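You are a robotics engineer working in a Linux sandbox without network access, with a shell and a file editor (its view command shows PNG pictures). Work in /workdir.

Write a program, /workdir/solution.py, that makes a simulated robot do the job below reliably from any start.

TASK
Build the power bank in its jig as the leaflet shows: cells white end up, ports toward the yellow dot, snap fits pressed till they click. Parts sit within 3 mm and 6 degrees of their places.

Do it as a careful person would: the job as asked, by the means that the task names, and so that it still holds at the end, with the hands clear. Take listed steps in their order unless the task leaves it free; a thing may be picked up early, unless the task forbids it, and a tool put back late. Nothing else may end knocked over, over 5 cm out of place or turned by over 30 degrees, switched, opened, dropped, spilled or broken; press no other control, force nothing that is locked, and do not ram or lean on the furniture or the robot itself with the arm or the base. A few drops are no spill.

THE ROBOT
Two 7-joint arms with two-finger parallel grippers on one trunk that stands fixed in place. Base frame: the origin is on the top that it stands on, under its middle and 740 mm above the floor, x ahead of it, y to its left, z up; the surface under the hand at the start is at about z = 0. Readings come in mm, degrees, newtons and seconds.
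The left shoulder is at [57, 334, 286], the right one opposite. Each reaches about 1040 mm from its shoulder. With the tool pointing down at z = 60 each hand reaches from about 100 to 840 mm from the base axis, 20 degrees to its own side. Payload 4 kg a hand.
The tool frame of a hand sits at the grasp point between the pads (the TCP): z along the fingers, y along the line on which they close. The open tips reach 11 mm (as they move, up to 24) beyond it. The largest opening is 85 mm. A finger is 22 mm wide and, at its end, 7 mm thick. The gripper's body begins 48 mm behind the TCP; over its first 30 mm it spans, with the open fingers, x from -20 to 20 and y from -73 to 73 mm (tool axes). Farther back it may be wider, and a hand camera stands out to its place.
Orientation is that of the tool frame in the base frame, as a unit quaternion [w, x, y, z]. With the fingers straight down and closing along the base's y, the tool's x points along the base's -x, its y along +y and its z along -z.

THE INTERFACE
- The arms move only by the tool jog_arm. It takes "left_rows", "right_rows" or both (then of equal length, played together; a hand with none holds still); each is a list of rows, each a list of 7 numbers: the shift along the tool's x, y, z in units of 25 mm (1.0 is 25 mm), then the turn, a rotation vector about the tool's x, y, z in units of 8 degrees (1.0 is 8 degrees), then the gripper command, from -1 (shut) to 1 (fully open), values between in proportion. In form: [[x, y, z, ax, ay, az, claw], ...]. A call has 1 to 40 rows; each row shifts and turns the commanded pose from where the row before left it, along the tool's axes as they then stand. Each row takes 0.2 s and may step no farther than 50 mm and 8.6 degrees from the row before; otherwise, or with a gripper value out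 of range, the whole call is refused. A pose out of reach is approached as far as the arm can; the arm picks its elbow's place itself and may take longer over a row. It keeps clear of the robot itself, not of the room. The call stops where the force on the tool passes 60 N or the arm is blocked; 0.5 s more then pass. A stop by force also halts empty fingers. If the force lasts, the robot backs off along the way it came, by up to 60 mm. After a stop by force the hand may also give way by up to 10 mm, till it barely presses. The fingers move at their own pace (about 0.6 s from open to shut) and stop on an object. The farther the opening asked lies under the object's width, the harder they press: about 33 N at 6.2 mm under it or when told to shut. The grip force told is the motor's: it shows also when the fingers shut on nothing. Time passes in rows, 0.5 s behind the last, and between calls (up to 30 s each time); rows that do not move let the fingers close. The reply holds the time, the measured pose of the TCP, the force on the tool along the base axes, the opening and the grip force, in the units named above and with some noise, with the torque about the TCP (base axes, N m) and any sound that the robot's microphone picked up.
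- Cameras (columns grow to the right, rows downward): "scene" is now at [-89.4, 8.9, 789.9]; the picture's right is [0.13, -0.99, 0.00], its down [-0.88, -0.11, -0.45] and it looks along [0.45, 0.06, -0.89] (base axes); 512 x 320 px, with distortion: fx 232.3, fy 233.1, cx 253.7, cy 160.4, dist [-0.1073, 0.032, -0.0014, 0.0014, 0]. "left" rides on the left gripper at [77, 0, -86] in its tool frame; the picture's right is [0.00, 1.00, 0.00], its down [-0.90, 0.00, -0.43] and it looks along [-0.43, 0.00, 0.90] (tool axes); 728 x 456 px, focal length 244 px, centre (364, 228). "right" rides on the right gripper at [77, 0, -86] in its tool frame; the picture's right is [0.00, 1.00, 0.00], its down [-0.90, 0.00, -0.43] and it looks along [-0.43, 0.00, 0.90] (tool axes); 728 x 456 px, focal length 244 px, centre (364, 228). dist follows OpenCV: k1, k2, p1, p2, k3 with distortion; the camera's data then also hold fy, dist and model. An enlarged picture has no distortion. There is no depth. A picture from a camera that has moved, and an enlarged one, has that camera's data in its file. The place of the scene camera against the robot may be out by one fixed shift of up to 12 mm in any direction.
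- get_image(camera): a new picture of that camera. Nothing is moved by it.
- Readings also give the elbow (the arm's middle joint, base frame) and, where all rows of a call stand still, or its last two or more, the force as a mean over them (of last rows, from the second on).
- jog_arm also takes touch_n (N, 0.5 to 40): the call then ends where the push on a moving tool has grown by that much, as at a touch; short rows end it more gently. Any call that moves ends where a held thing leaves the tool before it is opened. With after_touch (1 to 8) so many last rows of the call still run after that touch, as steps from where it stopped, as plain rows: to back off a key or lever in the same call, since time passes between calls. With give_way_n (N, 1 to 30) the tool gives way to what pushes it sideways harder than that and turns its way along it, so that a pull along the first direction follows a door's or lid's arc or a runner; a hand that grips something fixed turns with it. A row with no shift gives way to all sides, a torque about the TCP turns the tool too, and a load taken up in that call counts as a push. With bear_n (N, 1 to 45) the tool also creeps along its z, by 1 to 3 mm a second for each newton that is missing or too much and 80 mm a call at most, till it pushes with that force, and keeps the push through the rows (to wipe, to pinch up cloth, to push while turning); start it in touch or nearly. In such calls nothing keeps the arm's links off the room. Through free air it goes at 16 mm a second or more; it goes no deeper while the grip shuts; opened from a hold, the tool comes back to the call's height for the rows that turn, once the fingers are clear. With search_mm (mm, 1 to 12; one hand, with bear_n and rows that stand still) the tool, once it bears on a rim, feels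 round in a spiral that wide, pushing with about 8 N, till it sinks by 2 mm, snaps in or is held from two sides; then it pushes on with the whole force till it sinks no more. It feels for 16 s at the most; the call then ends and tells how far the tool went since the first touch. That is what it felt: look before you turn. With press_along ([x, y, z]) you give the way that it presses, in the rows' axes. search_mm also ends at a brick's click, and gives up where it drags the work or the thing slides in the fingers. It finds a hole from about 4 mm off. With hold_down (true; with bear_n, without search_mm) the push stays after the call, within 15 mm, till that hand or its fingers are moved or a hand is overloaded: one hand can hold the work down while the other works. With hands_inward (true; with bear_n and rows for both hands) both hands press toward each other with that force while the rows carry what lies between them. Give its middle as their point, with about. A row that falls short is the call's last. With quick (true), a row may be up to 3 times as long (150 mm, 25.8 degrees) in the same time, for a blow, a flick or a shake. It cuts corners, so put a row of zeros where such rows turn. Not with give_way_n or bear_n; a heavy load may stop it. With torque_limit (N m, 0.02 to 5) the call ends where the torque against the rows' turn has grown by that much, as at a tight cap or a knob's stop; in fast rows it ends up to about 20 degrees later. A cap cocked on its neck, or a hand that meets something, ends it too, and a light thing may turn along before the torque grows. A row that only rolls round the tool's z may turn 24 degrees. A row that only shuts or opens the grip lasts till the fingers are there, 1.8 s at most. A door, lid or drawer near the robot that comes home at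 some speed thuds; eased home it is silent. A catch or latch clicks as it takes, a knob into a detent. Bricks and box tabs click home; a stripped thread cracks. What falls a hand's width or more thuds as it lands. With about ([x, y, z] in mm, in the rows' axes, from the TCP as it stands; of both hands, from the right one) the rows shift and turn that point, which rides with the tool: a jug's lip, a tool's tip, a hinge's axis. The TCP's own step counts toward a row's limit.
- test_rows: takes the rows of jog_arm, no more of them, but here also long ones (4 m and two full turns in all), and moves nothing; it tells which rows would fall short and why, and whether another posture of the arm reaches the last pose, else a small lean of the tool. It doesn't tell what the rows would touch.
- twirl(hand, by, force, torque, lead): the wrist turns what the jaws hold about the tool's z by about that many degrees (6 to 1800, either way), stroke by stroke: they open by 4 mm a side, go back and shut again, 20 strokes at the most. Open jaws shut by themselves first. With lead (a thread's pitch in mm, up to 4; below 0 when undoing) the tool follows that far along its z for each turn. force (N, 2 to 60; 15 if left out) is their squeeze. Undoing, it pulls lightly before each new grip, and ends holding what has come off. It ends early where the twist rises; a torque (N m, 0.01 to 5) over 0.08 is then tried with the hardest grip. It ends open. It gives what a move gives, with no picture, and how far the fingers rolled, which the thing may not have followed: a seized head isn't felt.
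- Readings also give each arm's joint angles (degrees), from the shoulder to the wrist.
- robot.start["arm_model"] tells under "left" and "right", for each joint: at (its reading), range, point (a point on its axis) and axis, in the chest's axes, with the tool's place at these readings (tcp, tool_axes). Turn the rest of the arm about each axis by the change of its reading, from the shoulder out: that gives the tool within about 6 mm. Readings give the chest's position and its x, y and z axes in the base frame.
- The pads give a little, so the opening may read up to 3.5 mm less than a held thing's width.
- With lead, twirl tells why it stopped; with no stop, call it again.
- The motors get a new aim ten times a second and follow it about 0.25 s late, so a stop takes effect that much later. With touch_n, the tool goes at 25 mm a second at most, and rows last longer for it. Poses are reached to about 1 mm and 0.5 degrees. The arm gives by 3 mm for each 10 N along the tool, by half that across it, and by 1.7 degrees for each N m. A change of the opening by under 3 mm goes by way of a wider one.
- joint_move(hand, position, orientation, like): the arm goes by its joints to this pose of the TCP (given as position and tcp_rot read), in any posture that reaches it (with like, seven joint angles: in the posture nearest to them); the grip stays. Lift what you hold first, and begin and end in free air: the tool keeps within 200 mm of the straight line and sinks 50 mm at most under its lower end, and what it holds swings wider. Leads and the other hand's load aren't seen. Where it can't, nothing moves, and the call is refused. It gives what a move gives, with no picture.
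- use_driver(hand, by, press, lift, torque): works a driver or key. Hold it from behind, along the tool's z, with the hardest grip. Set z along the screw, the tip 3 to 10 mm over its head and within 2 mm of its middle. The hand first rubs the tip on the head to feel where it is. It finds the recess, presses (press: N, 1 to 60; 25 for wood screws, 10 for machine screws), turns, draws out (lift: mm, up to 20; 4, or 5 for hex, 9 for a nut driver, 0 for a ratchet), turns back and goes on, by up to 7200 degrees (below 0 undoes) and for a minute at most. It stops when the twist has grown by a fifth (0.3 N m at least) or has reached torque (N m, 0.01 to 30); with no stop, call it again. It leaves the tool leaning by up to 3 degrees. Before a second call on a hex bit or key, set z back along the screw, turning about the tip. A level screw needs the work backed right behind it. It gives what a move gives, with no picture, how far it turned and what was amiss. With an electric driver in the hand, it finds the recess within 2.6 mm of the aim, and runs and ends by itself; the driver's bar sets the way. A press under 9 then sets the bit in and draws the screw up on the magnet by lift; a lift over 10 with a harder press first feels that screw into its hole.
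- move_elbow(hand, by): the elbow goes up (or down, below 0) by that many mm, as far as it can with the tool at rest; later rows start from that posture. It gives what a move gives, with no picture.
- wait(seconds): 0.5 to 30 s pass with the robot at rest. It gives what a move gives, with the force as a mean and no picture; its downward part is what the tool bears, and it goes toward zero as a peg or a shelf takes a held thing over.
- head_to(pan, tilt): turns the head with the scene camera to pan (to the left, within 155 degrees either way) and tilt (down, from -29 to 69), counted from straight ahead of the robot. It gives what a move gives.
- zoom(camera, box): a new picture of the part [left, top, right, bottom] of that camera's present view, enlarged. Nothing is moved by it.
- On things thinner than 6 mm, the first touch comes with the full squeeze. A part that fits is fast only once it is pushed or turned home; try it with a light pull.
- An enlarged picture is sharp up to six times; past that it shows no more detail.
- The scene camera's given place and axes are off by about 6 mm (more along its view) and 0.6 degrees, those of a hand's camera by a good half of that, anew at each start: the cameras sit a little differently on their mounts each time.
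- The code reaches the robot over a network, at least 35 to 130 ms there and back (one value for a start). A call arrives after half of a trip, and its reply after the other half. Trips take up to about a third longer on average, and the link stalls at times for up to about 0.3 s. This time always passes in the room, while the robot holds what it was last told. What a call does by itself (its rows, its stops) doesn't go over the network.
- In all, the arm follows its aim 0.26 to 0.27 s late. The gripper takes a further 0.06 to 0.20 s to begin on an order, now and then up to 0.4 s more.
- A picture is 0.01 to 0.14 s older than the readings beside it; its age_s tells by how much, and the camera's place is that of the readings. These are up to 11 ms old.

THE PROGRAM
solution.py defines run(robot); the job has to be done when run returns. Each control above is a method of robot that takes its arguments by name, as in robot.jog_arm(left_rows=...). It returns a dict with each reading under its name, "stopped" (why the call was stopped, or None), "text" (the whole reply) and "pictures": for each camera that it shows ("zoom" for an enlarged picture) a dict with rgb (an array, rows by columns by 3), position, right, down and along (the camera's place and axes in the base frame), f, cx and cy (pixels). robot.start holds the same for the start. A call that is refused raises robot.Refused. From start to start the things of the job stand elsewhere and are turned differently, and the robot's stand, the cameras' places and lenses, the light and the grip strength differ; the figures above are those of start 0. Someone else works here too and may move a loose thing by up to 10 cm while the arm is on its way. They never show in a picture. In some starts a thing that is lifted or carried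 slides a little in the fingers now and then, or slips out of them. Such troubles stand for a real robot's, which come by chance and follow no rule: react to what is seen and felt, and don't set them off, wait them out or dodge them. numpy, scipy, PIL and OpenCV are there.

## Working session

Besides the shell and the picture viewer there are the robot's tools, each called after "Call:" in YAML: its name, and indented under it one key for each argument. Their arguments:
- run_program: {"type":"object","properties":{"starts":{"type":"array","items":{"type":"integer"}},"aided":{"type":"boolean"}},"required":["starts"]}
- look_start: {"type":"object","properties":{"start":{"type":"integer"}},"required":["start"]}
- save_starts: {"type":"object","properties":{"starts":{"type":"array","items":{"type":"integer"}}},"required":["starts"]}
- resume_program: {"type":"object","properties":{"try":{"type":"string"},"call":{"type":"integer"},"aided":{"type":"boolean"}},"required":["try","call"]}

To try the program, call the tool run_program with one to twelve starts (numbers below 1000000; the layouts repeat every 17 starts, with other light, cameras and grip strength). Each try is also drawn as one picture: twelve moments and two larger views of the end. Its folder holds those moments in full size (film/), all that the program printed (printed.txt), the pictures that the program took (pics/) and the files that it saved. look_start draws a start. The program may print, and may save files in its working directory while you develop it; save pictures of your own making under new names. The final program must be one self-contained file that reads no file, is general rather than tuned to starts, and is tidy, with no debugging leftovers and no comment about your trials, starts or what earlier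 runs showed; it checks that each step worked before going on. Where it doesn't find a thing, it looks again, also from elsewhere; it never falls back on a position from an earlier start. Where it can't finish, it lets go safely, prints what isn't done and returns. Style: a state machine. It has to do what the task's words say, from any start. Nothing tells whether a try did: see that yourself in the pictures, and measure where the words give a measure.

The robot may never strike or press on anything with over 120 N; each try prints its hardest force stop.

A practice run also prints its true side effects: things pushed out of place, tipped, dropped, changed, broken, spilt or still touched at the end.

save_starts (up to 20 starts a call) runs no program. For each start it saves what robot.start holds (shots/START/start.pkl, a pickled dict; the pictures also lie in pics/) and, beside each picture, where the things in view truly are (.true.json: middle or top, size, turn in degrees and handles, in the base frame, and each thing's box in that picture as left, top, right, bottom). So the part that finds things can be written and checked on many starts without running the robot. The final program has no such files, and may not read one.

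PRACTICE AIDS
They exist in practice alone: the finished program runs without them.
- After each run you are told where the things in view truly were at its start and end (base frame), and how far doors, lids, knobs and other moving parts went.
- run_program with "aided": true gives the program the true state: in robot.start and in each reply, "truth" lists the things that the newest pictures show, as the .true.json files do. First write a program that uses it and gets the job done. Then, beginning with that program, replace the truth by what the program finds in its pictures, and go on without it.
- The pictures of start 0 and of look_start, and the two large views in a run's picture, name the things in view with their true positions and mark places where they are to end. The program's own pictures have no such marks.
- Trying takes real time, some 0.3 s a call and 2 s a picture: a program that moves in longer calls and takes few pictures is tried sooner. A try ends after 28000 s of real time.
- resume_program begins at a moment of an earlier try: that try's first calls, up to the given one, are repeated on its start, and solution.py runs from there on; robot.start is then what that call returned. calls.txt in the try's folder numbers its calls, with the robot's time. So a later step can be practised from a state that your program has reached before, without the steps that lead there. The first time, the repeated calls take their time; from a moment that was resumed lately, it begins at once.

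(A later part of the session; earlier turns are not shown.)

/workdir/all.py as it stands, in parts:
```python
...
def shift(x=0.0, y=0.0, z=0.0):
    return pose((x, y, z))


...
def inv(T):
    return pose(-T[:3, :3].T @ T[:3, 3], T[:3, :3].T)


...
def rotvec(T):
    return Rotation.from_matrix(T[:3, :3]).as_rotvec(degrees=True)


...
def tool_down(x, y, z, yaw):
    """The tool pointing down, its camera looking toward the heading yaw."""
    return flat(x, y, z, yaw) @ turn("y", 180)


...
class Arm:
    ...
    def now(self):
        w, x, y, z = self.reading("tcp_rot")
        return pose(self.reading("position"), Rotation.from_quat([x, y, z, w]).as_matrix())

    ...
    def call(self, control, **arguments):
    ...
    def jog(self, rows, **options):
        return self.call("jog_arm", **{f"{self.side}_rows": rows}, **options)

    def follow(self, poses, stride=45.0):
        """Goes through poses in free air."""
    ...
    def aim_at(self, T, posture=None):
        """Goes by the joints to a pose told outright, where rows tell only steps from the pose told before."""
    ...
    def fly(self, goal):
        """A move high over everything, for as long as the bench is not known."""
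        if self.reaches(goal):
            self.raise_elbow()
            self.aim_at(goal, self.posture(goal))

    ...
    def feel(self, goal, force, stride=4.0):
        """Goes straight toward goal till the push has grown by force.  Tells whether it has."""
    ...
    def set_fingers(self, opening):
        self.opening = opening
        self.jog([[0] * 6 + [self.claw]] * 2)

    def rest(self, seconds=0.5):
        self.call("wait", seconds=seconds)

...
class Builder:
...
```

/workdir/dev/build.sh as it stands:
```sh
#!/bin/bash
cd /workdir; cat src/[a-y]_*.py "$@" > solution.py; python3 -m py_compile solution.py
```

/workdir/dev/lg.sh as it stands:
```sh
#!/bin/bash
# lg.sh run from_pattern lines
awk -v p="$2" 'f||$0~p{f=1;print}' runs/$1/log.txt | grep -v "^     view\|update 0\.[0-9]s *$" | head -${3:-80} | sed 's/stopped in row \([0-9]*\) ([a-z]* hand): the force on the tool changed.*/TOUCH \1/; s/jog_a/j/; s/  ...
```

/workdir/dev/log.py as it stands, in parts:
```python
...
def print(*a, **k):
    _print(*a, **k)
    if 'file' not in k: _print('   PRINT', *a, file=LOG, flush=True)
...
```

```bash
cd /workdir; dev/lg.sh 026_start87 "#76[6-9] 12" 28 170; echo; dev/lg.sh 026_start88 "#53[89] 8" 26 170; echo; grep -n -B14 -A22 "cell stops 6.9" runs/026_start87/log.txt | sed 's/stopped in row \([0-9]*\) ([a-z]* hand): the force on the tool changed.*/TOUCH \1/; s/  */ /g; s/(.Q.*//' | cut -c1-150
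```

```text
 #766 1254.7 l joint n=0 [330.2 122.2 170.2] w 9.2 F [ 0.2 0.3 -0.7] ('Q', [36, 15, -2, 117, 0, 48, 52])
 #768 1255.5 l j n=1 [330.6 121.9 164.8] w 9.2 F [-0.5 -0.5 -0.4] 
 truly off [-0.79 0.64 0.19] from grip [-1.16 0.68 0.19] tilt 3
 held case 83 dust stopper moved [-0.36 0.04 0. ] [-0. -0. 0.01] support 0.90 n 21 0.2s
 goal [330.25 122.01 112.1 ] tool z 144.00
INSERT dust stopper@2 t=1256
 #771 1257.5 l j n=1 [330.8 120.8 165.1] w 9.2 F [0.2 0. 0. ] 
 #772 1258.7 l j n=3 {'t': 4} [331.1 121.8 152.7] w 9.2 F [-0.1 -0.6 -0.4] 
 #773 1259.5 l joint n=0 [330.3 121.4 152.6] w 9.2 F [-0.4 -0.7 0.5] ('Q', [36, 17, -2, 119, 0, 44, 52])
 #774 1261.8 l j n=11 {'t': 3} [330. 120.9 145.4] w 8.8 F [-0.4 -0.6 -1.8] HEARD snap TOUCH 8
 #775 1262.9 l j n=2 [331.1 121. 146.1] w 18.0 F [-0.3 -0.9 -0.4] HEARD pop 
 #776 1263.7 l j n=1 [330.3 121.3 157.8] w 18.0 F [ 0.3 -0.6 -0.1] 
PRESS dust stopper@2 t=1264
 #777 1265.1 l j n=2 [330.3 121.2 157.8] w 0.0 F [-0.2 -0.3 -0.4] 
 #778 1265.9 l j n=1 [330.5 122.3 156.7] w 0.0 F [-0.5 1. 0.2] 
 #779 1267.6 l j n=7 {'t': 2} [330.2 123.1 151.5] w 0.0 F [ 0.1 -0.2 1.5] HEARD snap TOUCH 6
 #780 1269.4 l j n=6 {'bear_n': 20} [331.2 123. 150.2] w 0.0 F [-0.2 1.2 18.8] 
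 #781 1270.3 l joint n=0 [330.9 122.9 157.5] w 0.0 F [ 0.8 -1.4 0.6] ('Q', [35, 16, -2, 119, 0, 44, 53])
 press home z 149.90 ['snap', 'pop', 'snap']
ADVANCE dust stopper@2 t=1270
CHOOSE dust stopper@1 t=1270
 #782 1272.7 l j n=1 [330.6 123.3 163.5] w 28.0 F [-0.3 -0.4 0.1] 
 #783 1276.3 l joint n=0 [392.1 11.5 152.2] w 28.0 F [-0.1 0.5 0.7] ('Q', [40, 35, 0, 88, -6, 65, -3])
 #784 1278.3 l joint n=0 [405.1 -36.9 130.2] w 28.0 F [0.7 0.1 0.7] ('Q', [42, 45, 0, 75, -9, 73, -29])
 #786 1279.2 l j n=1 [405. -36.4 118.8] w 28.0 F [-0.7 0.2 0. ] 
 grasp left dust stopper [381.4 13.2 4.6] yaw -9.3 tilt 90.0 lvl 0.0 s 0.92 tool [388.04 12.16 27.12] yaw -189 lean -15 open 28 w 15.8 detours 2 cost 486
EXAMINE dust stopper@1 t=1279
 update 2.1s 

 #538 889.5 l joint n=0 [404.3 18.7 165.7] w 15.8 F [-0.4 -0.3 0.5] ('Q', [40, 29, -3, 95, 2, 55, 38])
 #539 891.0 l joint n=0 [379.6 91.2 165.2] w 15.8 F [-0.8 -0.1 0.4] ('Q', [35, 22, -2, 108, 1, 50, 53])
 #541 891.9 l j n=1 [379.9 90.9 160.7] w 15.8 F [0.9 0.1 1.2] 
 truly off [-0.65 0.15 0.1 ] from grip [-0.24 -0.1 0.1 ] tilt 0
 held case 61 torch lens moved [ 0.41 -0.24 -0. ] [ 0. -0. 0.] support 1.00 n 44 0.2s
 goal [380.21 89.93 113.9 ] tool z 142.20
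INSERT torch lens@4 t=893
 #544 894.4 l j n=1 [380. 90.8 160.9] w 15.8 F [-0.3 -0.4 0.1] 
 #545 895.6 l j n=3 {'t': 4} [380.1 91.5 148.8] w 15.8 F [-0.9 -0.3 0.1] 
 #546 897.7 l j n=9 {'t': 3} [379.8 91.2 144. ] w 15.8 F [ 1.2 -0.7 -0.6] HEARD snap TOUCH 7
 #547 898.9 l j n=2 [379.7 91.6 144.1] w 24.9 F [ 0. -0.6 -0.5] HEARD pop 
 #548 899.8 l j n=1 [379.7 91.7 154.5] w 24.9 F [-0.3 0. 0.4] 
PRESS torch lens@4 t=900
 #549 901.2 l j n=2 [379.8 91.7 154.5] w 0.2 F [-0.3 0. 1.1] 
 #550 902.1 l j n=1 [379.9 90.7 152.4] w 0.2 F [ 0.4 0.4 -0.5] 
 #551 903.9 l j n=7 {'t': 2} [380.5 89.6 147.9] w 0.2 F [0.4 0.6 0.2] HEARD snap TOUCH 6
 #552 905.7 l j n=6 {'bear_n': 12} [380.7 89.1 147.5] w 0.2 F [ 1.1 -0.4 12. ] 
 #553 906.6 l joint n=0 [381.1 88.6 154.6] w 0.2 F [ 0.8 1. -0.9] ('Q', [35, 23, -2, 109, 2, 48, 52])
 press home z 146.70 ['snap', 'pop', 'snap']
ADVANCE torch lens@4 t=907
CHOOSE button@3 t=907
 #554 908.9 l j n=1 [380.6 89.1 162.3] w 0.2 F [0.6 0.3 0.6] 
 #555 914.0 l joint n=0 [336. 621.3 339.3] w 0.2 F [-0.2 0.1 -1. ] ('Q', [-46, 12, 1, 86, 0, 81, 137])
 #556 915.0 l joint n=0 [317.4 635.9 339.8] w 0.2 F [-0.1 0.7 0.3] ('Q', [-48, 12, 2, 87, 0, 81, 141])
 #557 916.7 r j n=1 [ 458.3 -365. 339.8] w 24.0 F [-0.2 0.1 -0.3] 
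 #558 917.7 r joint n=0 [ 466.7 -348. 340.4] w 24.0 F [-0.8 0.3 -0.1] ('Q', [-2, 13, 1, 85, 0, 82, 93])

418- #313 573.2 l joint n=0 [288.9 145.3 185.9] w 18.1 F [ 0.2 0.1 -0.9] 
419- #315 574.0 l jog_a n=1 [288.8 144.9 174. ] w 18.1 F [-0.3 0.6 -0.3] 
420- view 44
421- truly off [-0.8 0.14 0.63] from grip [-0.53 0.15 0.91] tilt 1
422- held case 30 cell moved [0.3 0.01 0.28] [ 0. -0.17 0. ] support 0.99 n 130 2.6s
423- goal [330.26 131.01 27. ] tool z 83.39
424-INSERT cell@10 t=575 real=936 cpu=152
425- #318 577.7 l jog_a n=2 [331.4 144.2 174.2] w 18.1 F [-0.3 0.1 -0.6] 
426- #319 578.5 l joint n=0 [330.1 145. 174. ] w 18.1 F [-0.7 0.5 0. ] 
427- #320 581.9 l jog_a n=14 {'touch_n': 4} [330.6 145.9 104.8] w 18.1 F [-0.3 0.4 -0.3] 
428- #321 582.6 l joint n=0 [330.6 144.8 105.7] w 18.1 F [-0.4 -0.4 -0.8] 
429- #322 584.6 l jog_a n=21 {'touch_n': 3} [330.7 145.6 100.3] w 18.1 F [ 1.1 -0.2 -0.4] TOUCH 7
430- #323 587.8 l jog_a n=13 {'bear_n': 7, 'give_way_n': 1} [330.5 143. 90.4] w 18.1 F [-0.4 2.9 1. ] 
431- #324 588.6 l joint n=0 [330.4 143.1 90.3] w 18.1 F [-0.4 1. -0.3] 
432: PRINT INSERT: the cell stops 6.9 mm short of its seat
433- #325 590.6 l jog_a n=7 {'touch_n': 8} [330.7 142.2 121.6] w 18.1 F [-0.8 0.4 -0.2] 
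434-CARRY cell@10 t=591 real=957 cpu=152
435- #326 591.7 l jog_a n=2 [332.6 142.8 189.8] w 18.1 F [-0.2 0.3 -1.4] 
436- #327 592.8 l joint n=0 [287.9 144.7 190.7] w 18.1 F [ 0.3 0.7 -0.5] 
437- #329 593.6 l jog_a n=1 [288.8 144.7 174.2] w 18.1 F [-0.4 -0.2 0. ] 
438- view 45
439- truly off [-1.9 0.12 0.48] from grip [-1.15 0.04 -0.22] tilt 4
440- held case 31 cell moved [ 0.39 -0.08 -0.7 ] [-0. 1.84 -0. ] support 0.91 n 125 2.3s
441- goal [330.26 131.01 27. ] tool z 82.74
442-INSERT cell@10 t=595 real=967 cpu=154
443- #332 597.1 l jog_a n=2 [329. 143.1 174.3] w 18.1 F [-0.6 -0.2 -1.1] 
444- #333 597.9 l joint n=0 [330. 144.6 174.5] w 18.1 F [-0.4 0.2 -0.4] 
445- #334 601.3 l jog_a n=14 {'touch_n': 4} [329. 145.9 104.7] w 18.1 F [-0.5 -0.3 -0.4] 
446- #335 602.1 l joint n=0 [330.5 144.9 105.7] w 18.1 F [ 0. -0.2 -0.3] 
447- #336 606.5 l jog_a n=21 {'touch_n': 3} [330.2 145.2 83. ] w 18.1 F [-0.3 -0.1 1. ] TOUCH 19
448- #337 607.7 l jog_a n=2 [330.2 145.2 83. ] w 26.6 F [ 0.3 -0.8 0.1] 
449- #338 609.1 l jog_a n=4 [330.2 147.7 160.5] w 26.6 F [ 0.7 0.1 -0.2] 
450-INSPECT cell@10 t=609 real=982 cpu=154
451- view 46
452-ADVANCE cell@10 t=610 real=984 cpu=154
453-CHOOSE red cell holder@9 t=610 real=984 cpu=154
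454- #341 611.8 l jog_a n=1 [330.1 147.7 160. ] w 34.6 F [ 0.3 -0.9 0.8] 
```

```bash
cd /workdir; cat src/d_fit.py; sed -n 150,335p src/e_find.py
```

```text
# ------------------------------------------------------------------ fitting shapes to edges

def visible_edges(kind, T, view, cover=()):
    """The edges of a thing at pose T that a view shows; cover lists (prisms, pose) in the way."""
    eye = apply(inv(T), view.eye)
    points, directions = map(np.concatenate, zip(*[p.edges(eye) for p in kind.prisms]))
    seen = view.inside(view.project(apply(T, points)), 4)
    for solid in kind.solids:
        seen &= ~solid.hides(points, eye, -0.35)
    for prisms, place, margin in [(view.hand, view.tool, 0.7), *[(p, at, 0.3) for p, at in cover]]:
        back = inv(place)
        local, local_eye = apply(back @ T, points), apply(back, view.eye)
        for solid in prisms:
            seen &= ~solid.hides(local, local_eye, margin)
    return points[seen], directions[seen]


def edge_pixels(points, directions, T, view):
    """Pixel places of edge points, the edges' normals in the picture, and mm per pixel."""
    world = apply(T, points)
    pixels = view.project(world)
    along = view.project(apply(T, points + 0.1 * directions)) - pixels
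    along /= np.linalg.norm(along, axis=1, keepdims=True) + 1e-9
    return pixels, np.c_[-along[:, 1], along[:, 0]], view.pixel_size(world)


def find_edges(view, pixels, normals, scale, reach):
    """The way along each normal to the likeliest edge (pixels), and that edge's strength."""
    span = max(reach / np.median(scale), 1.0)
    steps = np.arange(-int(4 * span) - 3, int(4 * span) + 4) * 0.5
    line = pixels[:, None] + steps[:, None] * normals[:, None]
    aside = np.c_[normals[:, 1], -normals[:, 0]][:, None] * 1.5
    tone = view.tone(0.8)
    profile = (sample(tone, line - aside) + sample(tone, line) + sample(tone, line + aside)) / 3
    slope = np.linalg.norm(profile[:, 2:] - profile[:, :-2], axis=2)
    left, here, right = slope[:, :-2], slope[:, 1:-1], slope[:, 2:]
    steps = steps[2:-2]
    merit = np.sqrt(here) * (here >= left) * (here > right) * np.exp(-0.5 * (steps / span) ** 2)
    best = np.arange(len(pixels)), merit.argmax(1)
    curve = np.minimum(left[best] - 2 * here[best] + right[best], -1e-6)
    offset = steps[best[1]] + np.clip(0.25 * (left[best] - right[best]) / curve, -0.25, 0.25)
    return offset, here[best] * (merit[best] > 0)


def edge_weights(strength):
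    return np.clip(strength / 0.3 - 0.15, 0, 1)


@dataclass
class Fit:
    pose: np.ndarray
    support: float      # share of the expected edges that were found in their places
    count: int          # number of edge points in view


def fit_edges(kind, T, views, freedom, frame=None, cover=(), reaches=(2.0, 1.4, 1.0, 0.7, 0.5, 0.4)):
    """Refines the pose T.  freedom holds how far it may shift and turn about each axis of frame."""
    if frame is None:
        frame = flat(*apply(T, kind.middle), heading(kind.lengthwise(T)))
    freedom = np.asarray(freedom, float)
    free = np.flatnonzero(freedom)
    local, step = inv(frame) @ T, np.zeros(6)
    support, count = 0.0, 0
    for reach in reaches:
        now = frame @ twist(step) @ local
        nudged = [frame @ twist(step + 0.05 * np.eye(6)[k]) @ local for k in free]
        rows, misses, weights, slack = [], [], [], []
        for view in views:
            points, directions = visible_edges(kind, now, view, cover)
            if len(points) < 4:
                continue
            pixels, normals, scale = edge_pixels(points, directions, now, view)
            offset, strength = find_edges(view, pixels, normals, scale, reach)
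            rows.append(np.stack([((view.project(apply(N, points)) - pixels) * normals).sum(1) * scale / 0.05
                                  for N in nudged], 1))
            misses.append(offset * scale)
            weights.append(edge_weights(strength))
            slack.append(np.maximum(0.45, 0.8 * scale))
        if not rows:
            return Fit(T, 0.0, 0)
        J, miss, weight, slack = map(np.concatenate, (rows, misses, weights, slack))
        prior = 0.5 / freedom[free] ** 2
        change = np.zeros(len(free))
        for _ in range(5):
            w = weight / (1 + ((miss - J @ change) / np.maximum(0.5 * reach, 0.5 * slack)) ** 2) ** 2
            change = np.linalg.solve(J.T @ (J * w[:, None]) + np.diag(prior), J.T @ (w * miss) - prior * step[free])
        step[free] += change
        support = float(np.mean(np.minimum(2 * weight, 1) * (abs(miss - J @ change) < slack)))
        count = len(miss)
    return Fit(frame @ twist(step) @ local, support, count)


def scan_edges(kind, poses, view, blur, cover=()):
    """How well the picture's edges bear out each of many poses near the first."""
    points, directions = visible_edges(kind, poses[0], view, cover)
    if len(points) < 4:
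        return np.zeros(len(poses))
    _, normals, scale = edge_pixels(points, directions, poses[0], view)
    sigma = max(round(blur / np.median(scale), 1), 0.8)
    tone = view.tone(sigma)
    pixels = view.project(np.einsum("kij,nj->kni", poses[:, :3, :3], points) + poses[:, None, :3, 3])
    step = sample(tone, pixels + sigma * normals) - sample(tone, pixels - sigma * normals)
    return np.tanh(np.linalg.norm(step, axis=2) / 1.2).mean(1)


def calibrate(views, jig, cover=()):
    """Finds the jig's pose and each camera's error on its mount from views of the jig by hand."""
    sides = list(views)
    unknown = np.zeros(3 + 6 * len(sides))
    seen = []
    for side in sides:
        for view in views[side]:
            seen.append((sides.index(side), view, fit_jig(view, jig, cover)))
    seen = [(k, view, fit.pose) for k, view, fit in seen if fit.support > 0.4]
    marks = np.array([(x, y, PLATE_TOP) for x in (-80, 0, 80) for y in (-28, 28)], float)
    targets = [view.project(apply(T, marks)) for _, view, T in seen]

    def misses(values):
        T = jig @ flat(values[0], values[1], 0, values[2])
        out = [values[3:] * np.tile([0.01] * 3 + [0.1] * 3, len(sides))]
        for (k, view, _), target in zip(seen, targets):
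            view.remount(values[3 + 6 * k:9 + 6 * k])
            world = apply(T, marks)
            out.append(((view.project(world) - target) * view.pixel_size(world)[:, None]).ravel())
        return np.concatenate(out)

    result = least_squares(misses, unknown, loss="soft_l1", f_scale=0.3)
    values = result.x
    misses(values)
    errors = {side: values[3 + 6 * k:9 + 6 * k] for k, side in enumerate(sides)}
    used = min(sum(k == i for k, _, _ in seen) for i in range(len(sides)))
    return jig @ flat(values[0], values[1], 0, values[2]), errors, used, float(np.sqrt(np.mean(result.fun ** 2)))


def fit_jig(view, jig, cover=()):
    """The jig's pose as one view of an uncalibrated camera shows it."""
    for xy, z, yaw, blur in ((around(18, 2), [0], [0], 1.8), (around(3, 1), around(8, 4), around(2, 1), 0.8)):
        poses = spread(jig, list(product(xy, xy, z, [0], [0], yaw)), jig)
        jig = poses[scan_edges(JIG, poses, view, blur, cover).argmax()]
    return fit_edges(JIG, jig, [view], (9, 9, 9, 1, 1, 3), cover=cover)



def find_things(view, taken, allowed, groups, level):
    """The things that a view shows at allowed places outside the taken pixels, if they lie on that level."""
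    found = []
    thin = np.ones((int(np.clip(2.5 / view.scale_at(view.on_level(view.size / 2, level)), 2, 12)),) * 2, np.uint8)
    for kinds in groups:
        kind = kinds[0]
        short, medium, long = np.sort(kind.size)
        areas = (0.15 * long * short, (9 if long > 40 else 3.5) * long * medium)
        height = level + kind.middle[2]
        seeds = cv2.morphologyEx((view.mask(*kind.colours) & ~taken).astype(np.uint8), cv2.MORPH_OPEN, thin)
        queue = patches(seeds, view, height, areas, allowed)[:12]
        while queue:
            patch, middle, radius = queue.pop(0)
            if (patch & ~taken).sum() < 0.3 * patch.sum():
                continue
            thing = best_thing(kinds, view, taken, middle, radius, level)
            pixels = claim(thing, view)
            if thing.score > 0.5 and (pixels & patch & ~taken).sum() > 0.15 * patch.sum():
                found.append(thing)
                taken = taken | pixels
                if kind in (CELL, REFLECTOR):
                    queue += patches(patch & ~taken, view, height, areas, allowed)
    return found


def bare_share(thing, view):
    """The share of a thing's outline where the view shows the bare ground; None if it is not in view."""
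    if view.shows(thing.surface[::3], ())[0].mean() < 0.35:
        return None
    inside = view.covered(thing.kind.solids, thing.pose) & ~view.hand_mask
    return (inside & view.mask(*GROUND)).sum() / max(inside.sum(), 1)


def find_jig(view):
    """The jig's rough pose in a view as a thing, or None."""
    evidence = Evidence(JIG, view, ~view.mask(*JIG.colours, *GROUND, "black") | view.hand_mask)
    x, y, z, colours = JIG.spots[0]
    near_dot = [(x + dx, y + dy, z) for dx, dy in product(around(6, 2), repeat=2)]
    found = []
    for _, middle, radius in patches(view.mask("slate") & ~view.hand_mask, view, 10, (1500, 20000),
                                     lambda place: np.linalg.norm(place) < 900)[:5]:
        score, T = evidence.match(UPRIGHT, middle, 1.5 * radius)
        for T in (T, reversed_pose(JIG, T)):
            if score > 0.7 and view.shows(apply(T, near_dot), colours)[1].mean() > 0.1:
                found.append(Thing(JIG, T, score))
    return max(found, key=attrgetter("score"), default=None)


def find_leaflet(views, jig):
    """The leaflet that stands behind the jig, by the pale margin along its foot and sides."""
    easel = LEAFLET.solids[0]
    along, heights = np.linspace(-0.47, 0.47, 16) * easel.width, np.linspace(10, 110, 8)

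    def border(inset):
        foot = [(easel.lean * inset, y, inset) if inset > 0 else (inset, y, 0) for y in along]
        return np.array(foot + [(easel.lean * z, side * (easel.width / 2 - inset), z)
                                for z in heights for side in (1, -1)])

    best, score = shift(*jig[:2, 3] + (180, 0)), 0.0
    for steps in ((around(100, 5), around(150, 10), around(8, 2)), (around(6, 2), around(10, 2), around(2, 0.5))):
        poses = spread(best, [(x, y, 0, 0, 0, yaw) for x, y, yaw in product(*steps)], best)
        seen, right = 20.0, 0.0
        for points, colours in ((border(5), PALE), (border(-6), GROUND)):
            world = np.einsum("kij,nj->kni", poses[:, :3, :3], points) + poses[:, None, :3, 3]
            for view in views:
                counts = np.sum(view.shows(world, colours), 2)
                seen, right = seen + counts[0], right + counts[1]
        best, score = poses[(right / seen).argmax()], (right / seen).max()
    return Thing(LEAFLET, best, score)


# ------------------------------------------------------------------ measuring from close by

def measure(thing, views, others, fallen=False):
    """The thing with its pose as views from two places show it.  One that has fallen may lie any way up."""
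    kind = thing.kind
    near = [other for other in others if other.kind not in (LEAFLET, PILLAR) and thing.distance_to(other) < 80]
    views = sorted(views, key=lambda view: -round(thing.hidden_share(view.eye, near) * 3))
    view = views[-1]
    cover = [(other.kind.solids, other.pose) for other in near if other.top > thing.top + 3 or kind is CELL]
    propped = any(thing.distance_to(other) < 3 for other in near)
    masking = [other for other in near if other.top > thing.top + 3 or other.kind in FIXTURES
               or other.top > thing.level + 3 and kind.resembles(other.kind)]
    evidence = Evidence(kind, view, claims([other for other in masking if other.score > 0.7], view))

    def fitted(guess):
        fit = fit_resting(kind, guess, views, cover, propped)
        found = Thing(kind, fit.pose, examined=True)
        spots = max(spot_share(kind, fit.pose, view) for view in views)
        found.score = (fit.support + evidence.rate(found)) / 2 * (0.5 + 0.5 * spots)
        return found

    def merit(found):
        as_known = thing.examined and not thing.upright and found.pose[:3, 2] @ thing.pose[:3, 2] > 0.7
        return found.score + (0.05 if fallen or kind is STOPPER else 0.2) * found.upright + 0.15 * as_known

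    found = [fitted(thing.pose)]
    for tilt in (UPRIGHT, *kind.tumbled):
        _, T = evidence.match(resting(kind, tilt, thing.level), view.project(thing.middle),
                              10 / view.scale_at(thing.middle))
        two_ways = kind.symmetry == 360 or not kind.long and abs(T[2, 2]) < 0.9
        found += [fitted(T) for T in (T, reversed_pose(kind, T))[:1 + two_ways]]
        if two_ways and kind.small and fallen:
            found.append(fitted(fit_any_heading(kind, T, views, cover)))
        best = max(found, key=merit)
        if best.upright and not fallen and best.score > (0.8 if kind is STOPPER else 0.65):
            break
    return best


def fit_any_heading(kind, T, views, cover):
    """The pose near T, turned any way about the vertical, that the edges bear out best."""
    middle, fits = shift(*apply(T, kind.middle)), []
    for yaw in range(0, 360, 15):
        poses = spread(T, [(x, y, 0, 0, 0, yaw) for x, y in product(around(5, 1), repeat=2)], middle)
        merit = sum(scan_edges(kind, poses, view, 0.6, cover) for view in views)
        fits += [fit_edges(kind, guess, views, (3, 3, 0, 0, 0, 4), cover=cover) for guess in poses[[0, merit.argmax()]]]
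    return max(fits, key=attrgetter("support")).pose


def fit_resting(kind, T, views, cover, propped):
    """Fits a thing that lies on the mat or, if another is near enough to prop it, higher up or aslant."""
    def heights(T):
        return apply(T, kind.corners)[:, 2]

    spin = 4 if kind.symmetry or abs(T[2, 2]) < 0.9 else 0
    slope = 12 if kind.long else 24 if kind is CELL and spin else 0
    frame = flat(*apply(T, kind.middle), heading(kind.lengthwise(T)))
    sight = apply(inv(frame), views[-1].eye)
    rises = [rise for rise in around(24, 1.5) if heights(T).min() + rise > -3]
    steps = [(*(sight * rise / sight[2] + (along, 0, 0)), 0, pitch, 0) for rise, along, pitch
             in product(rises, around(min(slope, 4), 2), around(slope, 2))]
    poses = spread(T, steps, frame)
    merit = sum(scan_edges(kind, poses, view, 0.7, cover) for view in views)
    aloft = fit_edges(kind, poses[merit.argmax()], views, (3, 3, 3, 4 * kind.long, slope / 3, spin), cover=cover)

    up = np.round(T[2, :3]) if abs(T[2, :3]).max() > 0.95 else T[2, :3]
    tilt = Rotation.align_vectors([0, 0, 1], T[:3, :3] @ up)[0].as_rotvec(degrees=True)
    level = spread(T, [(0, 0, 0, *tilt)], shift(*frame[:3, 3]))[0]
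    level = spread(level, [(*sight * -heights(level).min() / sight[2], 0, 0, 0)], frame)[0]
    on_mat = fit_edges(kind, level, views, (3, 3, 0, 0, 0, spin), cover=cover)
    raised = heights(aloft.pose).mean() - heights(on_mat.pose).mean() > 1.5
    return aloft if raised and aloft.support > on_mat.support + (0 if propped else 0.25) else on_mat


def shows_seated(thing, view, built):
    """Whether a view shows a thing just where it should be among the built ones, the right way up."""
    cover = [(other.kind.solids, other.pose) for other in built]
    fit = fit_edges(thing.kind, thing.pose, [view], (1.5, 1.5, 0, 0, 0, 0), cover=cover)
    return fit.support > 0.85 and gap(fit.pose, thing.pose)[0] < 2.5 and spot_share(thing.kind, fit.pose, view) > 0.75


def bite(kind, held):
    """How far a held thing can slide before it leaves the fingers."""
    return float(np.clip(finger_reach(kind.grip[2]) - apply(held, kind.corners)[:, 2].min(), 0, 38))


def squared(kind, held):
    """The poses into which the fingers may roll a long thing that they took aslant."""
    roll = np.degrees(np.arctan2(held[1, 2], held[1, 1])) % 90
    return [held @ shift(*kind.middle) @ turn("x", by) @ shift(*-kind.middle)
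            for by in (roll, roll - 90) if 5 < abs(by) < 50]


def measure_held(kind, held, view):
    """The fit of a thing between the fingers, in which it may have slid or swung; its pose is the tool's frame.

    A small thing shows too little of its distance to tell a slide from a shift across, so it is given one or the other.
    """
    pads, start = view.tool @ shift(z=16), view.tool @ held
    big, spin = not kind.small, 0.5 if kind.symmetry else 0
    best = fit_edges(kind, start, [view], (1.5, 0.5, 1.5 * big, 0, 2 * big, spin), pads)
    merit = best.support + 0.06 - 0.06 * kind.small * max(gap(start, best.pose)[0] - 1.2, 0)
    slides = sorted(np.arange(-30 if big else -8, bite(kind, held)), key=abs)
    for across, swings in ((around(2 * big, 1), [0]), (around(12 * big, 1.5), around(15, 2.5))):
        poses = spread(start, [(x, 0, z, 0, swing, 0) for x, z, swing in product(across, slides, swings)], pads)
        for k in np.argsort(-scan_edges(kind, poses, view, 0.6))[:6:3]:
            slid = fit_edges(kind, poses[k], [view], (1.5 * big, 0.5, 1.5, 0, 2, spin), pads)
            moved = inv(pads) @ slid.pose @ inv(start) @ pads
            value = slid.support - 0.012 * abs(rotvec(moved)[1]) - 0.008 * abs(moved[0, 3])
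            if value > merit:
                best, merit = slid, value
    return Fit(inv(view.tool) @ best.pose, best.support, best.count)
```

```bash
cd /workdir; cat > dev/exp1.py <<'E'

def run(robot):
    np.set_printoptions(precision=2, suppress=True, linewidth=200)
    b = Builder(robot); arm = b.arms[1]
    def err(tag):
        D = arm.now[:3, 3] - arm.aim[:3, 3]; print(tag, D, rotvec(arm.now @ inv(arm.aim)))
    T = tool_down(380, -70, 200, -90); arm.opening = 20; arm.set_fingers(20)
    arm.fly(T); err('fly'); arm.rest(); err(' rest'); arm.rest(2); err(' rest')
    for k in range(3):
        arm.feel(shift(z=-12) @ T, 4, 5); err('feel12'); arm.rest(); err(' rest')
        arm.feel(shift(z=-15) @ T, 3, 1.3); err('feel3'); arm.rest(); err(' rest')
        arm.feel(shift(z=-18) @ T, 3, 1.3); err('feel3')
        arm.feel(shift(z=-21) @ T, 3, 1.3); err('feel3')
        arm.jog([[0] * 6 + [arm.claw]]); err('zero')
        arm.jog([[0] * 6 + [arm.claw]]); err('zero')
        arm.aim_at(shift(z=-21) @ T); err('joint'); arm.rest(); err(' rest')
        arm.aim_at(shift(z=-21) @ T); err('joint')
        arm.aim_at(shift(z=-23) @ T); err('joint2')
        arm.aim_at(shift(z=-25) @ T); err('joint2')
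        arm.aim_at(shift(0.5, 0, -25) @ T); err('jointx')
        arm.follow([shift(1.0, 0, -25) @ T]); err('jogx')
        arm.follow([shift(1.0, 0.5, -25) @ T]); err('jogy')
        arm.follow([T], 25); err('back')
    for k in range(12): arm.rest(); err('r')
    print(arm.call('wait', seconds=0.5)['text'])
E
dev/build.sh dev/exp1.py
```

```text
(no output)
```

Call:
run_program:
  starts: [89]
  aided: true

```text
start 89: the program ran to its end; ended at 84 s after 69 calls; force stops 0; side effects: none; picture: runs/027_start89/film.png
truly, at the start (base frame, mm): purple cell middle [529.0, 258.0, 33.0], turned -72.0 degrees; purple cell middle [519.0, 208.0, 33.0], turned -162.0 degrees; purple cell middle [396.0, 224.0, 33.0], turned -108.0 degrees; purple cell middle [339.0, 166.0, 33.0], turned -123.0 degrees; purple cell middle [416.0, 183.0, 33.0], turned -130.0 degrees; purple cell middle [433.0, -106.0, 33.0], turned -159.0 degrees; red cell holder middle [293.0, 46.0, 9.0], turned 177.0 degrees; white bottom cap middle [243.0, -46.0, 7.0], turned -24.0 degrees; black cell holder middle [407.0, 338.0, 13.0], turned -148.0 degrees; charge board middle [356.0, -272.0, 15.0], turned 143.0 degrees; torch reflector middle [422.0, -396.0, 6.0], turned 77.0 degrees; teal sleeve middle [462.0, -206.0, 46.0], turned -76.0 degrees; white top cap middle [366.0, -401.0, 5.0], turned -92.0 degrees; orange button middle [418.0, -357.0, 5.0], turned 115.0 degrees; yellow torch lens middle [266.0, -204.0, 5.0], turned -145.0 degrees; dust stopper middle [561.0, -310.0, 7.0], turned -73.0 degrees
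truly, at the end (base frame, mm): purple cell middle [529.0, 258.0, 33.0], turned -72.0 degrees; purple cell middle [519.0, 208.0, 33.0], turned -162.0 degrees; purple cell middle [396.0, 224.0, 33.0], turned -108.0 degrees; purple cell middle [339.0, 166.0, 33.0], turned -123.0 degrees; purple cell middle [416.0, 183.0, 33.0], turned -130.0 degrees; purple cell middle [433.0, -106.0, 33.0], turned -159.0 degrees; red cell holder middle [293.0, 46.0, 9.0], turned 177.0 degrees; white bottom cap middle [243.0, -46.0, 7.0], turned -24.0 degrees; black cell holder middle [407.0, 338.0, 13.0], turned -148.0 degrees; charge board middle [356.0, -272.0, 15.0], turned 143.0 degrees; torch reflector middle [422.0, -396.0, 6.0], turned 77.0 degrees; teal sleeve middle [462.0, -206.0, 46.0], turned -76.0 degrees; white top cap middle [366.0, -401.0, 5.0], turned -92.0 degrees; orange button middle [418.0, -357.0, 5.0], turned 115.0 degrees; yellow torch lens middle [266.0, -204.0, 5.0], turned -145.0 degrees; dust stopper middle [561.0, -310.0, 7.0], turned -73.0 degrees
 [-0.1  0.2 -0.3] [-0.08  0.08 -0.  ]
feel3 [-0.1 -0.6  0.1] [-0.08  0.08 -0.  ]
zero [0.  0.2 0.4] [-0.08  0.08 -0.  ]
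zero [0.  0.1 0.4] [-0.08  0.08 -0.  ]
joint [-0.1  0.2  0.4] [-0.08  0.08 -0.  ]
 rest [-0.1  0.2  0.4] [-0.08  0.08 -0.  ]
joint [0.  0.2 0.4] [-0.08  0.08 -0.  ]
joint2 [0.  0.3 0. ] [-0.08  0.08 -0.  ]
joint2 [-0.2  0.3  0.3] [-0.08  0.08 -0.  ]
jointx [-0.7  0.4  0.3] [-0.08  0.08 -0.  ]
jogx [ 0.1  0.  -0.9] [-0.08  0.08 -0.  ]
jogy [ 0.  -0.5 -0.7] [-0.08  0.08 -0.  ]
back [-0.3  0.1  0.4] [ 0.  0. -0.]
feel12 [-0.1  0.4 -0.9] [-0.08  0.08 -0.  ]
 rest [-0.1  0.4 -0.5] [-0.08  0.08 -0.  ]
feel3 [-0.2  0.3 -0.7] [-0.08  0.08 -0.  ]
 rest [-0.1  0.4 -0.5] [-0.08  0.08 -0.  ]
feel3 [-0.1  0.2  0.2] [-0.08  0.08 -0.  ]
feel3 [-0.1  0.3 -0.4] [-0.08  0.08 -0.  ]
zero [-0.1  0.3 -0.1] [-0.08  0.08 -0.  ]
zero [-0.1  0.2 -0.2] [-0.08  0.08 -0.  ]
joint [-0.1  0.3 -0.2] [-0.08  0.08 -0.  ]
 rest [-0.1  0.3 -0.2] [-0.08  0.08 -0.  ]
joint [-0.1  0.2 -0.2] [-0.08  0.08 -0.  ]
joint2 [ 0.   0.5 -0.3] [-0.08  0.08 -0.  ]
joint2 [-0.3  0.3  0.6] [-0.08  0.08 -0.  ]
jointx [0.1 0.  0.2] [-0.08  0.08 -0.  ]
jogx [-0.5  0.1  0.3] [-0.08  0.08 -0.  ]
jogy [-0.5 -0.5 -0.9] [-0.08  0.08 -0.  ]
back [-0.2 -0.4  0. ] [ 0.  0. -0.]
r [-0.3 -0.3 -0.4] [-0.08  0.08 -0.  ]
r [-0.3 -0.3 -0.3] [-0.08  0.08 -0.  ]
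r [-0.3 -0.3 -0.4] [-0.08  0.08 -0.  ]
r [-0.3 -0.3 -0.4] [-0.08  0.08 -0.  ]
r [-0.3 -0.3 -0.4] [-0.08  0.08 -0.  ]
r [-0.3 -0.3 -0.4] [-0.08  0.08 -0.  ]
r [-0.3 -0.3 -0.4] [-0.08  0.08 -0.  ]
r [-0.3 -0.3 -0.4] [-0.08  0.08 -0.  ]
r [-0.3 -0.3 -0.4] [-0.08  0.08 -0.  ]
r [-0.3 -0.3 -0.4] [-0.08  0.08 -0.  ]
r [-0.3 -0.3 -0.4] [-0.08  0.08 -0.  ]
r [-0.3 -0.3 -0.4] [-0.08  0.08 -0.  ]
time: 83.5
left_position: [455.9, 59.4, 277.7]
left_tcp_rot: [0.0, 0.0, 1.0, 0.0]
left_force: [0.2, 0.1, 0.7]
left_mean force: [0.06, -0.21, 0.05]
left_moment: [0.02, 0.01, 0.0]
left_gripper_width: 85.2
left_grip_force: 0.0
left_joint angles: [23.8, 25.8, -16.3, 79.8, 7.2, 75.4, 139.6]
left_elbow: [227.3, 263.2, 664.4]
right_position: [379.7, -70.3, 199.6]
right_tcp_rot: [0.0, 0.707, 0.707, -0.001]
right_force: [-0.2, 0.5, 0.1]
right_mean force: [0.12, -0.16, 0.0]
right_moment: [0.01, 0.02, 0.02]
right_gripper_width: 20.1
right_grip_force: 0.0
right_joint angles: [35.9, 20.8, -4.0, 102.1, 1.6, 57.3, 49.5]
right_elbow: [182.1, -246.1, 679.9]
chest position: [-0.0, 0.1, 285.8]
chest axes: [[1.0, 0.0, 0.0], [0.0, 1.0, 0.0], [0.0, 0.0, 1.0]]
head pan, tilt: [-4.4, 59.6]
```

```bash
cd /workdir; head -48 runs/027_start89/printed.txt | cut -c1-40 | paste - - -; cat /tmp/fallen.txt | cut -c1-170 | grep -v "ok.*tr [0-9]* $"
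```

```text
fly [-0.3 -0.4 -0.1] [-0.08  0.08 -0.  ]	 rest [-0.3 -0.4  0. ] [-0.08  0.08 -0. 	 rest [-0.3 -0.4  0. ] [-0.08  0.08 -0. 
feel12 [ 0.6 -1.3 -0.1] [-0.08  0.08 -0.	 rest [ 0.6 -1.2  0.2] [-0.08  0.08 -0. 	feel3 [ 0.4 -0.3 -0.5] [-0.08  0.08 -0. 
 rest [ 0.4 -0.3 -0.4] [-0.08  0.08 -0. 	feel3 [ 0.4 -0.2  0.1] [-0.08  0.08 -0. 	feel3 [ 0.8  0.  -0.1] [-0.08  0.08 -0. 
zero [0.6 0.  0. ] [-0.08  0.08 -0.  ]	zero [ 0.6  0.  -0.1] [-0.08  0.08 -0.  	joint [ 0.6  0.  -0.1] [-0.08  0.08 -0. 
 rest [ 0.6  0.  -0.1] [-0.08  0.08 -0. 	joint [ 0.6  0.  -0.1] [-0.08  0.08 -0. 	joint2 [ 0.6 -0.1 -0.2] [-0.08  0.08 -0.
joint2 [ 0.2 -0.1 -0.3] [-0.08  0.08 -0.	jointx [-0.2  0.  -0.1] [-0.08  0.08 -0.	jogx [ 0.4  0.  -0.2] [-0.08  0.08 -0.  
jogy [ 0.5 -0.2 -0.1] [-0.08  0.08 -0.  	back [-0.3  0.5  0.3] [ 0.    0.16 -0.  	feel12 [ 0.1  0.6 -0.8] [-0.08  0.08 -0.
 rest [ 0.1  0.5 -0.4] [-0.08  0.08 -0. 	feel3 [-0.2  0.3 -0.2] [-0.08  0.08 -0. 	 rest [-0.1  0.4 -0.1] [-0.08  0.08 -0. 
feel3 [-0.1  0.2 -0.3] [-0.08  0.08 -0. 	feel3 [-0.1 -0.6  0.1] [-0.08  0.08 -0. 	zero [0.  0.2 0.4] [-0.08  0.08 -0.  ]
zero [0.  0.1 0.4] [-0.08  0.08 -0.  ]	joint [-0.1  0.2  0.4] [-0.08  0.08 -0. 	 rest [-0.1  0.2  0.4] [-0.08  0.08 -0. 
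joint [0.  0.2 0.4] [-0.08  0.08 -0.  ]	joint2 [0.  0.3 0. ] [-0.08  0.08 -0.  ]	joint2 [-0.2  0.3  0.3] [-0.08  0.08 -0.
jointx [-0.7  0.4  0.3] [-0.08  0.08 -0.	jogx [ 0.1  0.  -0.9] [-0.08  0.08 -0.  	jogy [ 0.  -0.5 -0.7] [-0.08  0.08 -0.  
back [-0.3  0.1  0.4] [ 0.  0. -0.]	feel12 [-0.1  0.4 -0.9] [-0.08  0.08 -0.	 rest [-0.1  0.4 -0.5] [-0.08  0.08 -0. 
feel3 [-0.2  0.3 -0.7] [-0.08  0.08 -0. 	 rest [-0.1  0.4 -0.5] [-0.08  0.08 -0. 	feel3 [-0.1  0.2  0.2] [-0.08  0.08 -0. 
feel3 [-0.1  0.3 -0.4] [-0.08  0.08 -0. 	zero [-0.1  0.3 -0.1] [-0.08  0.08 -0.  	zero [-0.1  0.2 -0.2] [-0.08  0.08 -0.  
joint [-0.1  0.3 -0.2] [-0.08  0.08 -0. 	 rest [-0.1  0.3 -0.2] [-0.08  0.08 -0. 	joint [-0.1  0.2 -0.2] [-0.08  0.08 -0. 
108 ok cell [ 445. -127.    9.] yaw -126 tilt 90 t=97 cpu=20 ex 3 det 2 ho 0 se 0 tr 0 ['arms', 'hand-pillar ', 'pole']
109 FAIL cell [ 361. -214.   33.] yaw -20 tilt 180 t=323 cpu=68 ex 16 det 3 ho 0 se 0 tr 0 
111 ok button [294. 232.   6.] yaw -57 tilt 90 t=96 cpu=19 ex 3 det 2 ho 0 se 0 tr 0 ['hand-mat']
113 FAIL cell [ 347. -280.    9.] yaw 135 tilt 90 t=193 cpu=20 ex 1 det 0 ho 0 se 21 tr 0 
116 ok dust stopper [ 316. -125.    8.] yaw -29 tilt 90 t=109 cpu=15 ex 3 det 2 ho 0 se 0 tr 0 ['pole']
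117 ok torch reflector [176.  -1.   6.] yaw 59 tilt 180 t=146 cpu=22 ex 5 det 2 ho 0 se 0 tr 0 ['hand-mat', 'pole']
119 ok cell [444. -18.  33.] yaw 3 tilt 180 t=100 cpu=13 ex 3 det 2 ho 0 se 0 tr 0 ['pole']
120 ok cell [243. -53.   9.] yaw 146 tilt 90 t=125 cpu=13 ex 3 det 2 ho 0 se 0 tr 0 ['pole']
121 ok bottom cap [136. 220.   7.] yaw 74 tilt 180 t=99 cpu=12 ex 2 det 1 ho 1 se 0 tr 0 ['arms']
122 ok dust stopper [224.  84.   5.] yaw -62 tilt 90 t=83 cpu=13 ex 3 det 2 ho 0 se 0 tr 0 ['pole']
123 ok cell [325.  93.   9.] yaw -68 tilt 90 t=100 cpu=13 ex 3 det 2 ho 0 se 0 tr 0 ['arms', 'hand-part', 'hand-pillar ', 'pole']
129 ok torch reflector [ 206. -295.    6.] yaw -172 tilt 180 t=94 cpu=13 ex 3 det 2 ho 0 se 0 tr 0 ['hand-mat', 'pole']
130 FAIL button [ 335. -222.    6.] yaw 45 tilt 90 t=177 cpu=113 ex 1 det 0 ho 0 se 21 tr 0 
132 ok torch lens [202.  37.   8.] yaw -34 tilt 90 t=58 cpu=7 ex 2 det 1 ho 0 se 0 tr 0 ['arms', 'hand-mat', 'pole']
135 ok dust stopper [457. -33.   5.] yaw 128 tilt 90 t=148 cpu=26 ex 5 det 2 ho 0 se 0 tr 0 ['arms', 'pole']
142 ok cell [ 309. -112.   33.] yaw 121 tilt 180 t=110 cpu=20 ex 3 det 2 ho 0 se 0 tr 0 ['arms', 'pole']
144 ok torch lens [ 351. -156.    8.] yaw -176 tilt 90 t=105 cpu=26 ex 4 det 2 ho 0 se 0 tr 0 ['hand-mat', 'pole']
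146 FAIL button [415. -96.   6.] yaw 68 tilt 90 t=183 cpu=125 ex 1 det 0 ho 0 se 21 tr 0 
148 ok cell [221. -18.  33.] yaw 148 tilt 180 t=178 cpu=24 ex 4 det 3 ho 0 se 0 tr 0 ['arms', 'pole']
149 ok cell [294. 166.   9.] yaw 88 tilt 90 t=117 cpu=17 ex 3 det 2 ho 0 se 0 tr 0 ['pole']
150 FAIL cell [ 477. -159.    9.] yaw 18 tilt 90 t=398 cpu=48 ex 18 det 2 ho 0 se 0 tr 0 
151 ok cell [251.   8.  33.] yaw -53 tilt 180 t=115 cpu=26 ex 3 det 2 ho 0 se 0 tr 0 ['arms', 'pole']
152 ok torch lens [ 310. -171.    8.] yaw 25 tilt 90 t=111 cpu=25 ex 3 det 2 ho 0 se 0 tr 0 ['arms', 'hand-mat']
153 ok button [ 300. -210.    6.] yaw -125 tilt 90 t=92 cpu=22 ex 3 det 2 ho 0 se 0 tr 0 ['arms', 'hand-mat', 'pole']
155 ok cell [264.  44.   9.] yaw 133 tilt 90 t=95 cpu=18 ex 3 det 2 ho 0 se 0 tr 0 ['arms', 'hand-pillar ', 'pole']
156 ok dust stopper [309.  25.   5.] yaw 140 tilt 90 t=110 cpu=26 ex 3 det 2 ho 0 se 0 tr 0 ['pole']
158 ok cell [ 291. -288.    9.] yaw 41 tilt 90 t=118 cpu=21 ex 3 det 2 ho 0 se 0 tr 0 ['arms', 'pole']
160 ok cell [ 169. -363.    9.] yaw 143 tilt 90 t=114 cpu=20 ex 3 det 2 ho 0 se 0 tr 0 ['arms', 'pole']
164 ok dust stopper [ 389. -348.    5.] yaw -161 tilt 90 t=106 cpu=17 ex 3 det 2 ho 0 se 0 tr 0 ['arms', 'pole']
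165 ok torch lens [210.  46.   8.] yaw 25 tilt 90 t=123 cpu=17 ex 3 det 2 ho 0 se 0 tr 0 ['hand-mat']
167 ok torch lens [ 435. -160.    8.] yaw -62 tilt 90 t=126 cpu=17 ex 3 det 2 ho 0 se 0 tr 0 ['arms', 'hand-mat', 'pole']
168 ok dust stopper [ 416. -115.    5.] yaw 73 tilt 90 t=109 cpu=17 ex 3 det 2 ho 0 se 0 tr 0 ['pole']
```

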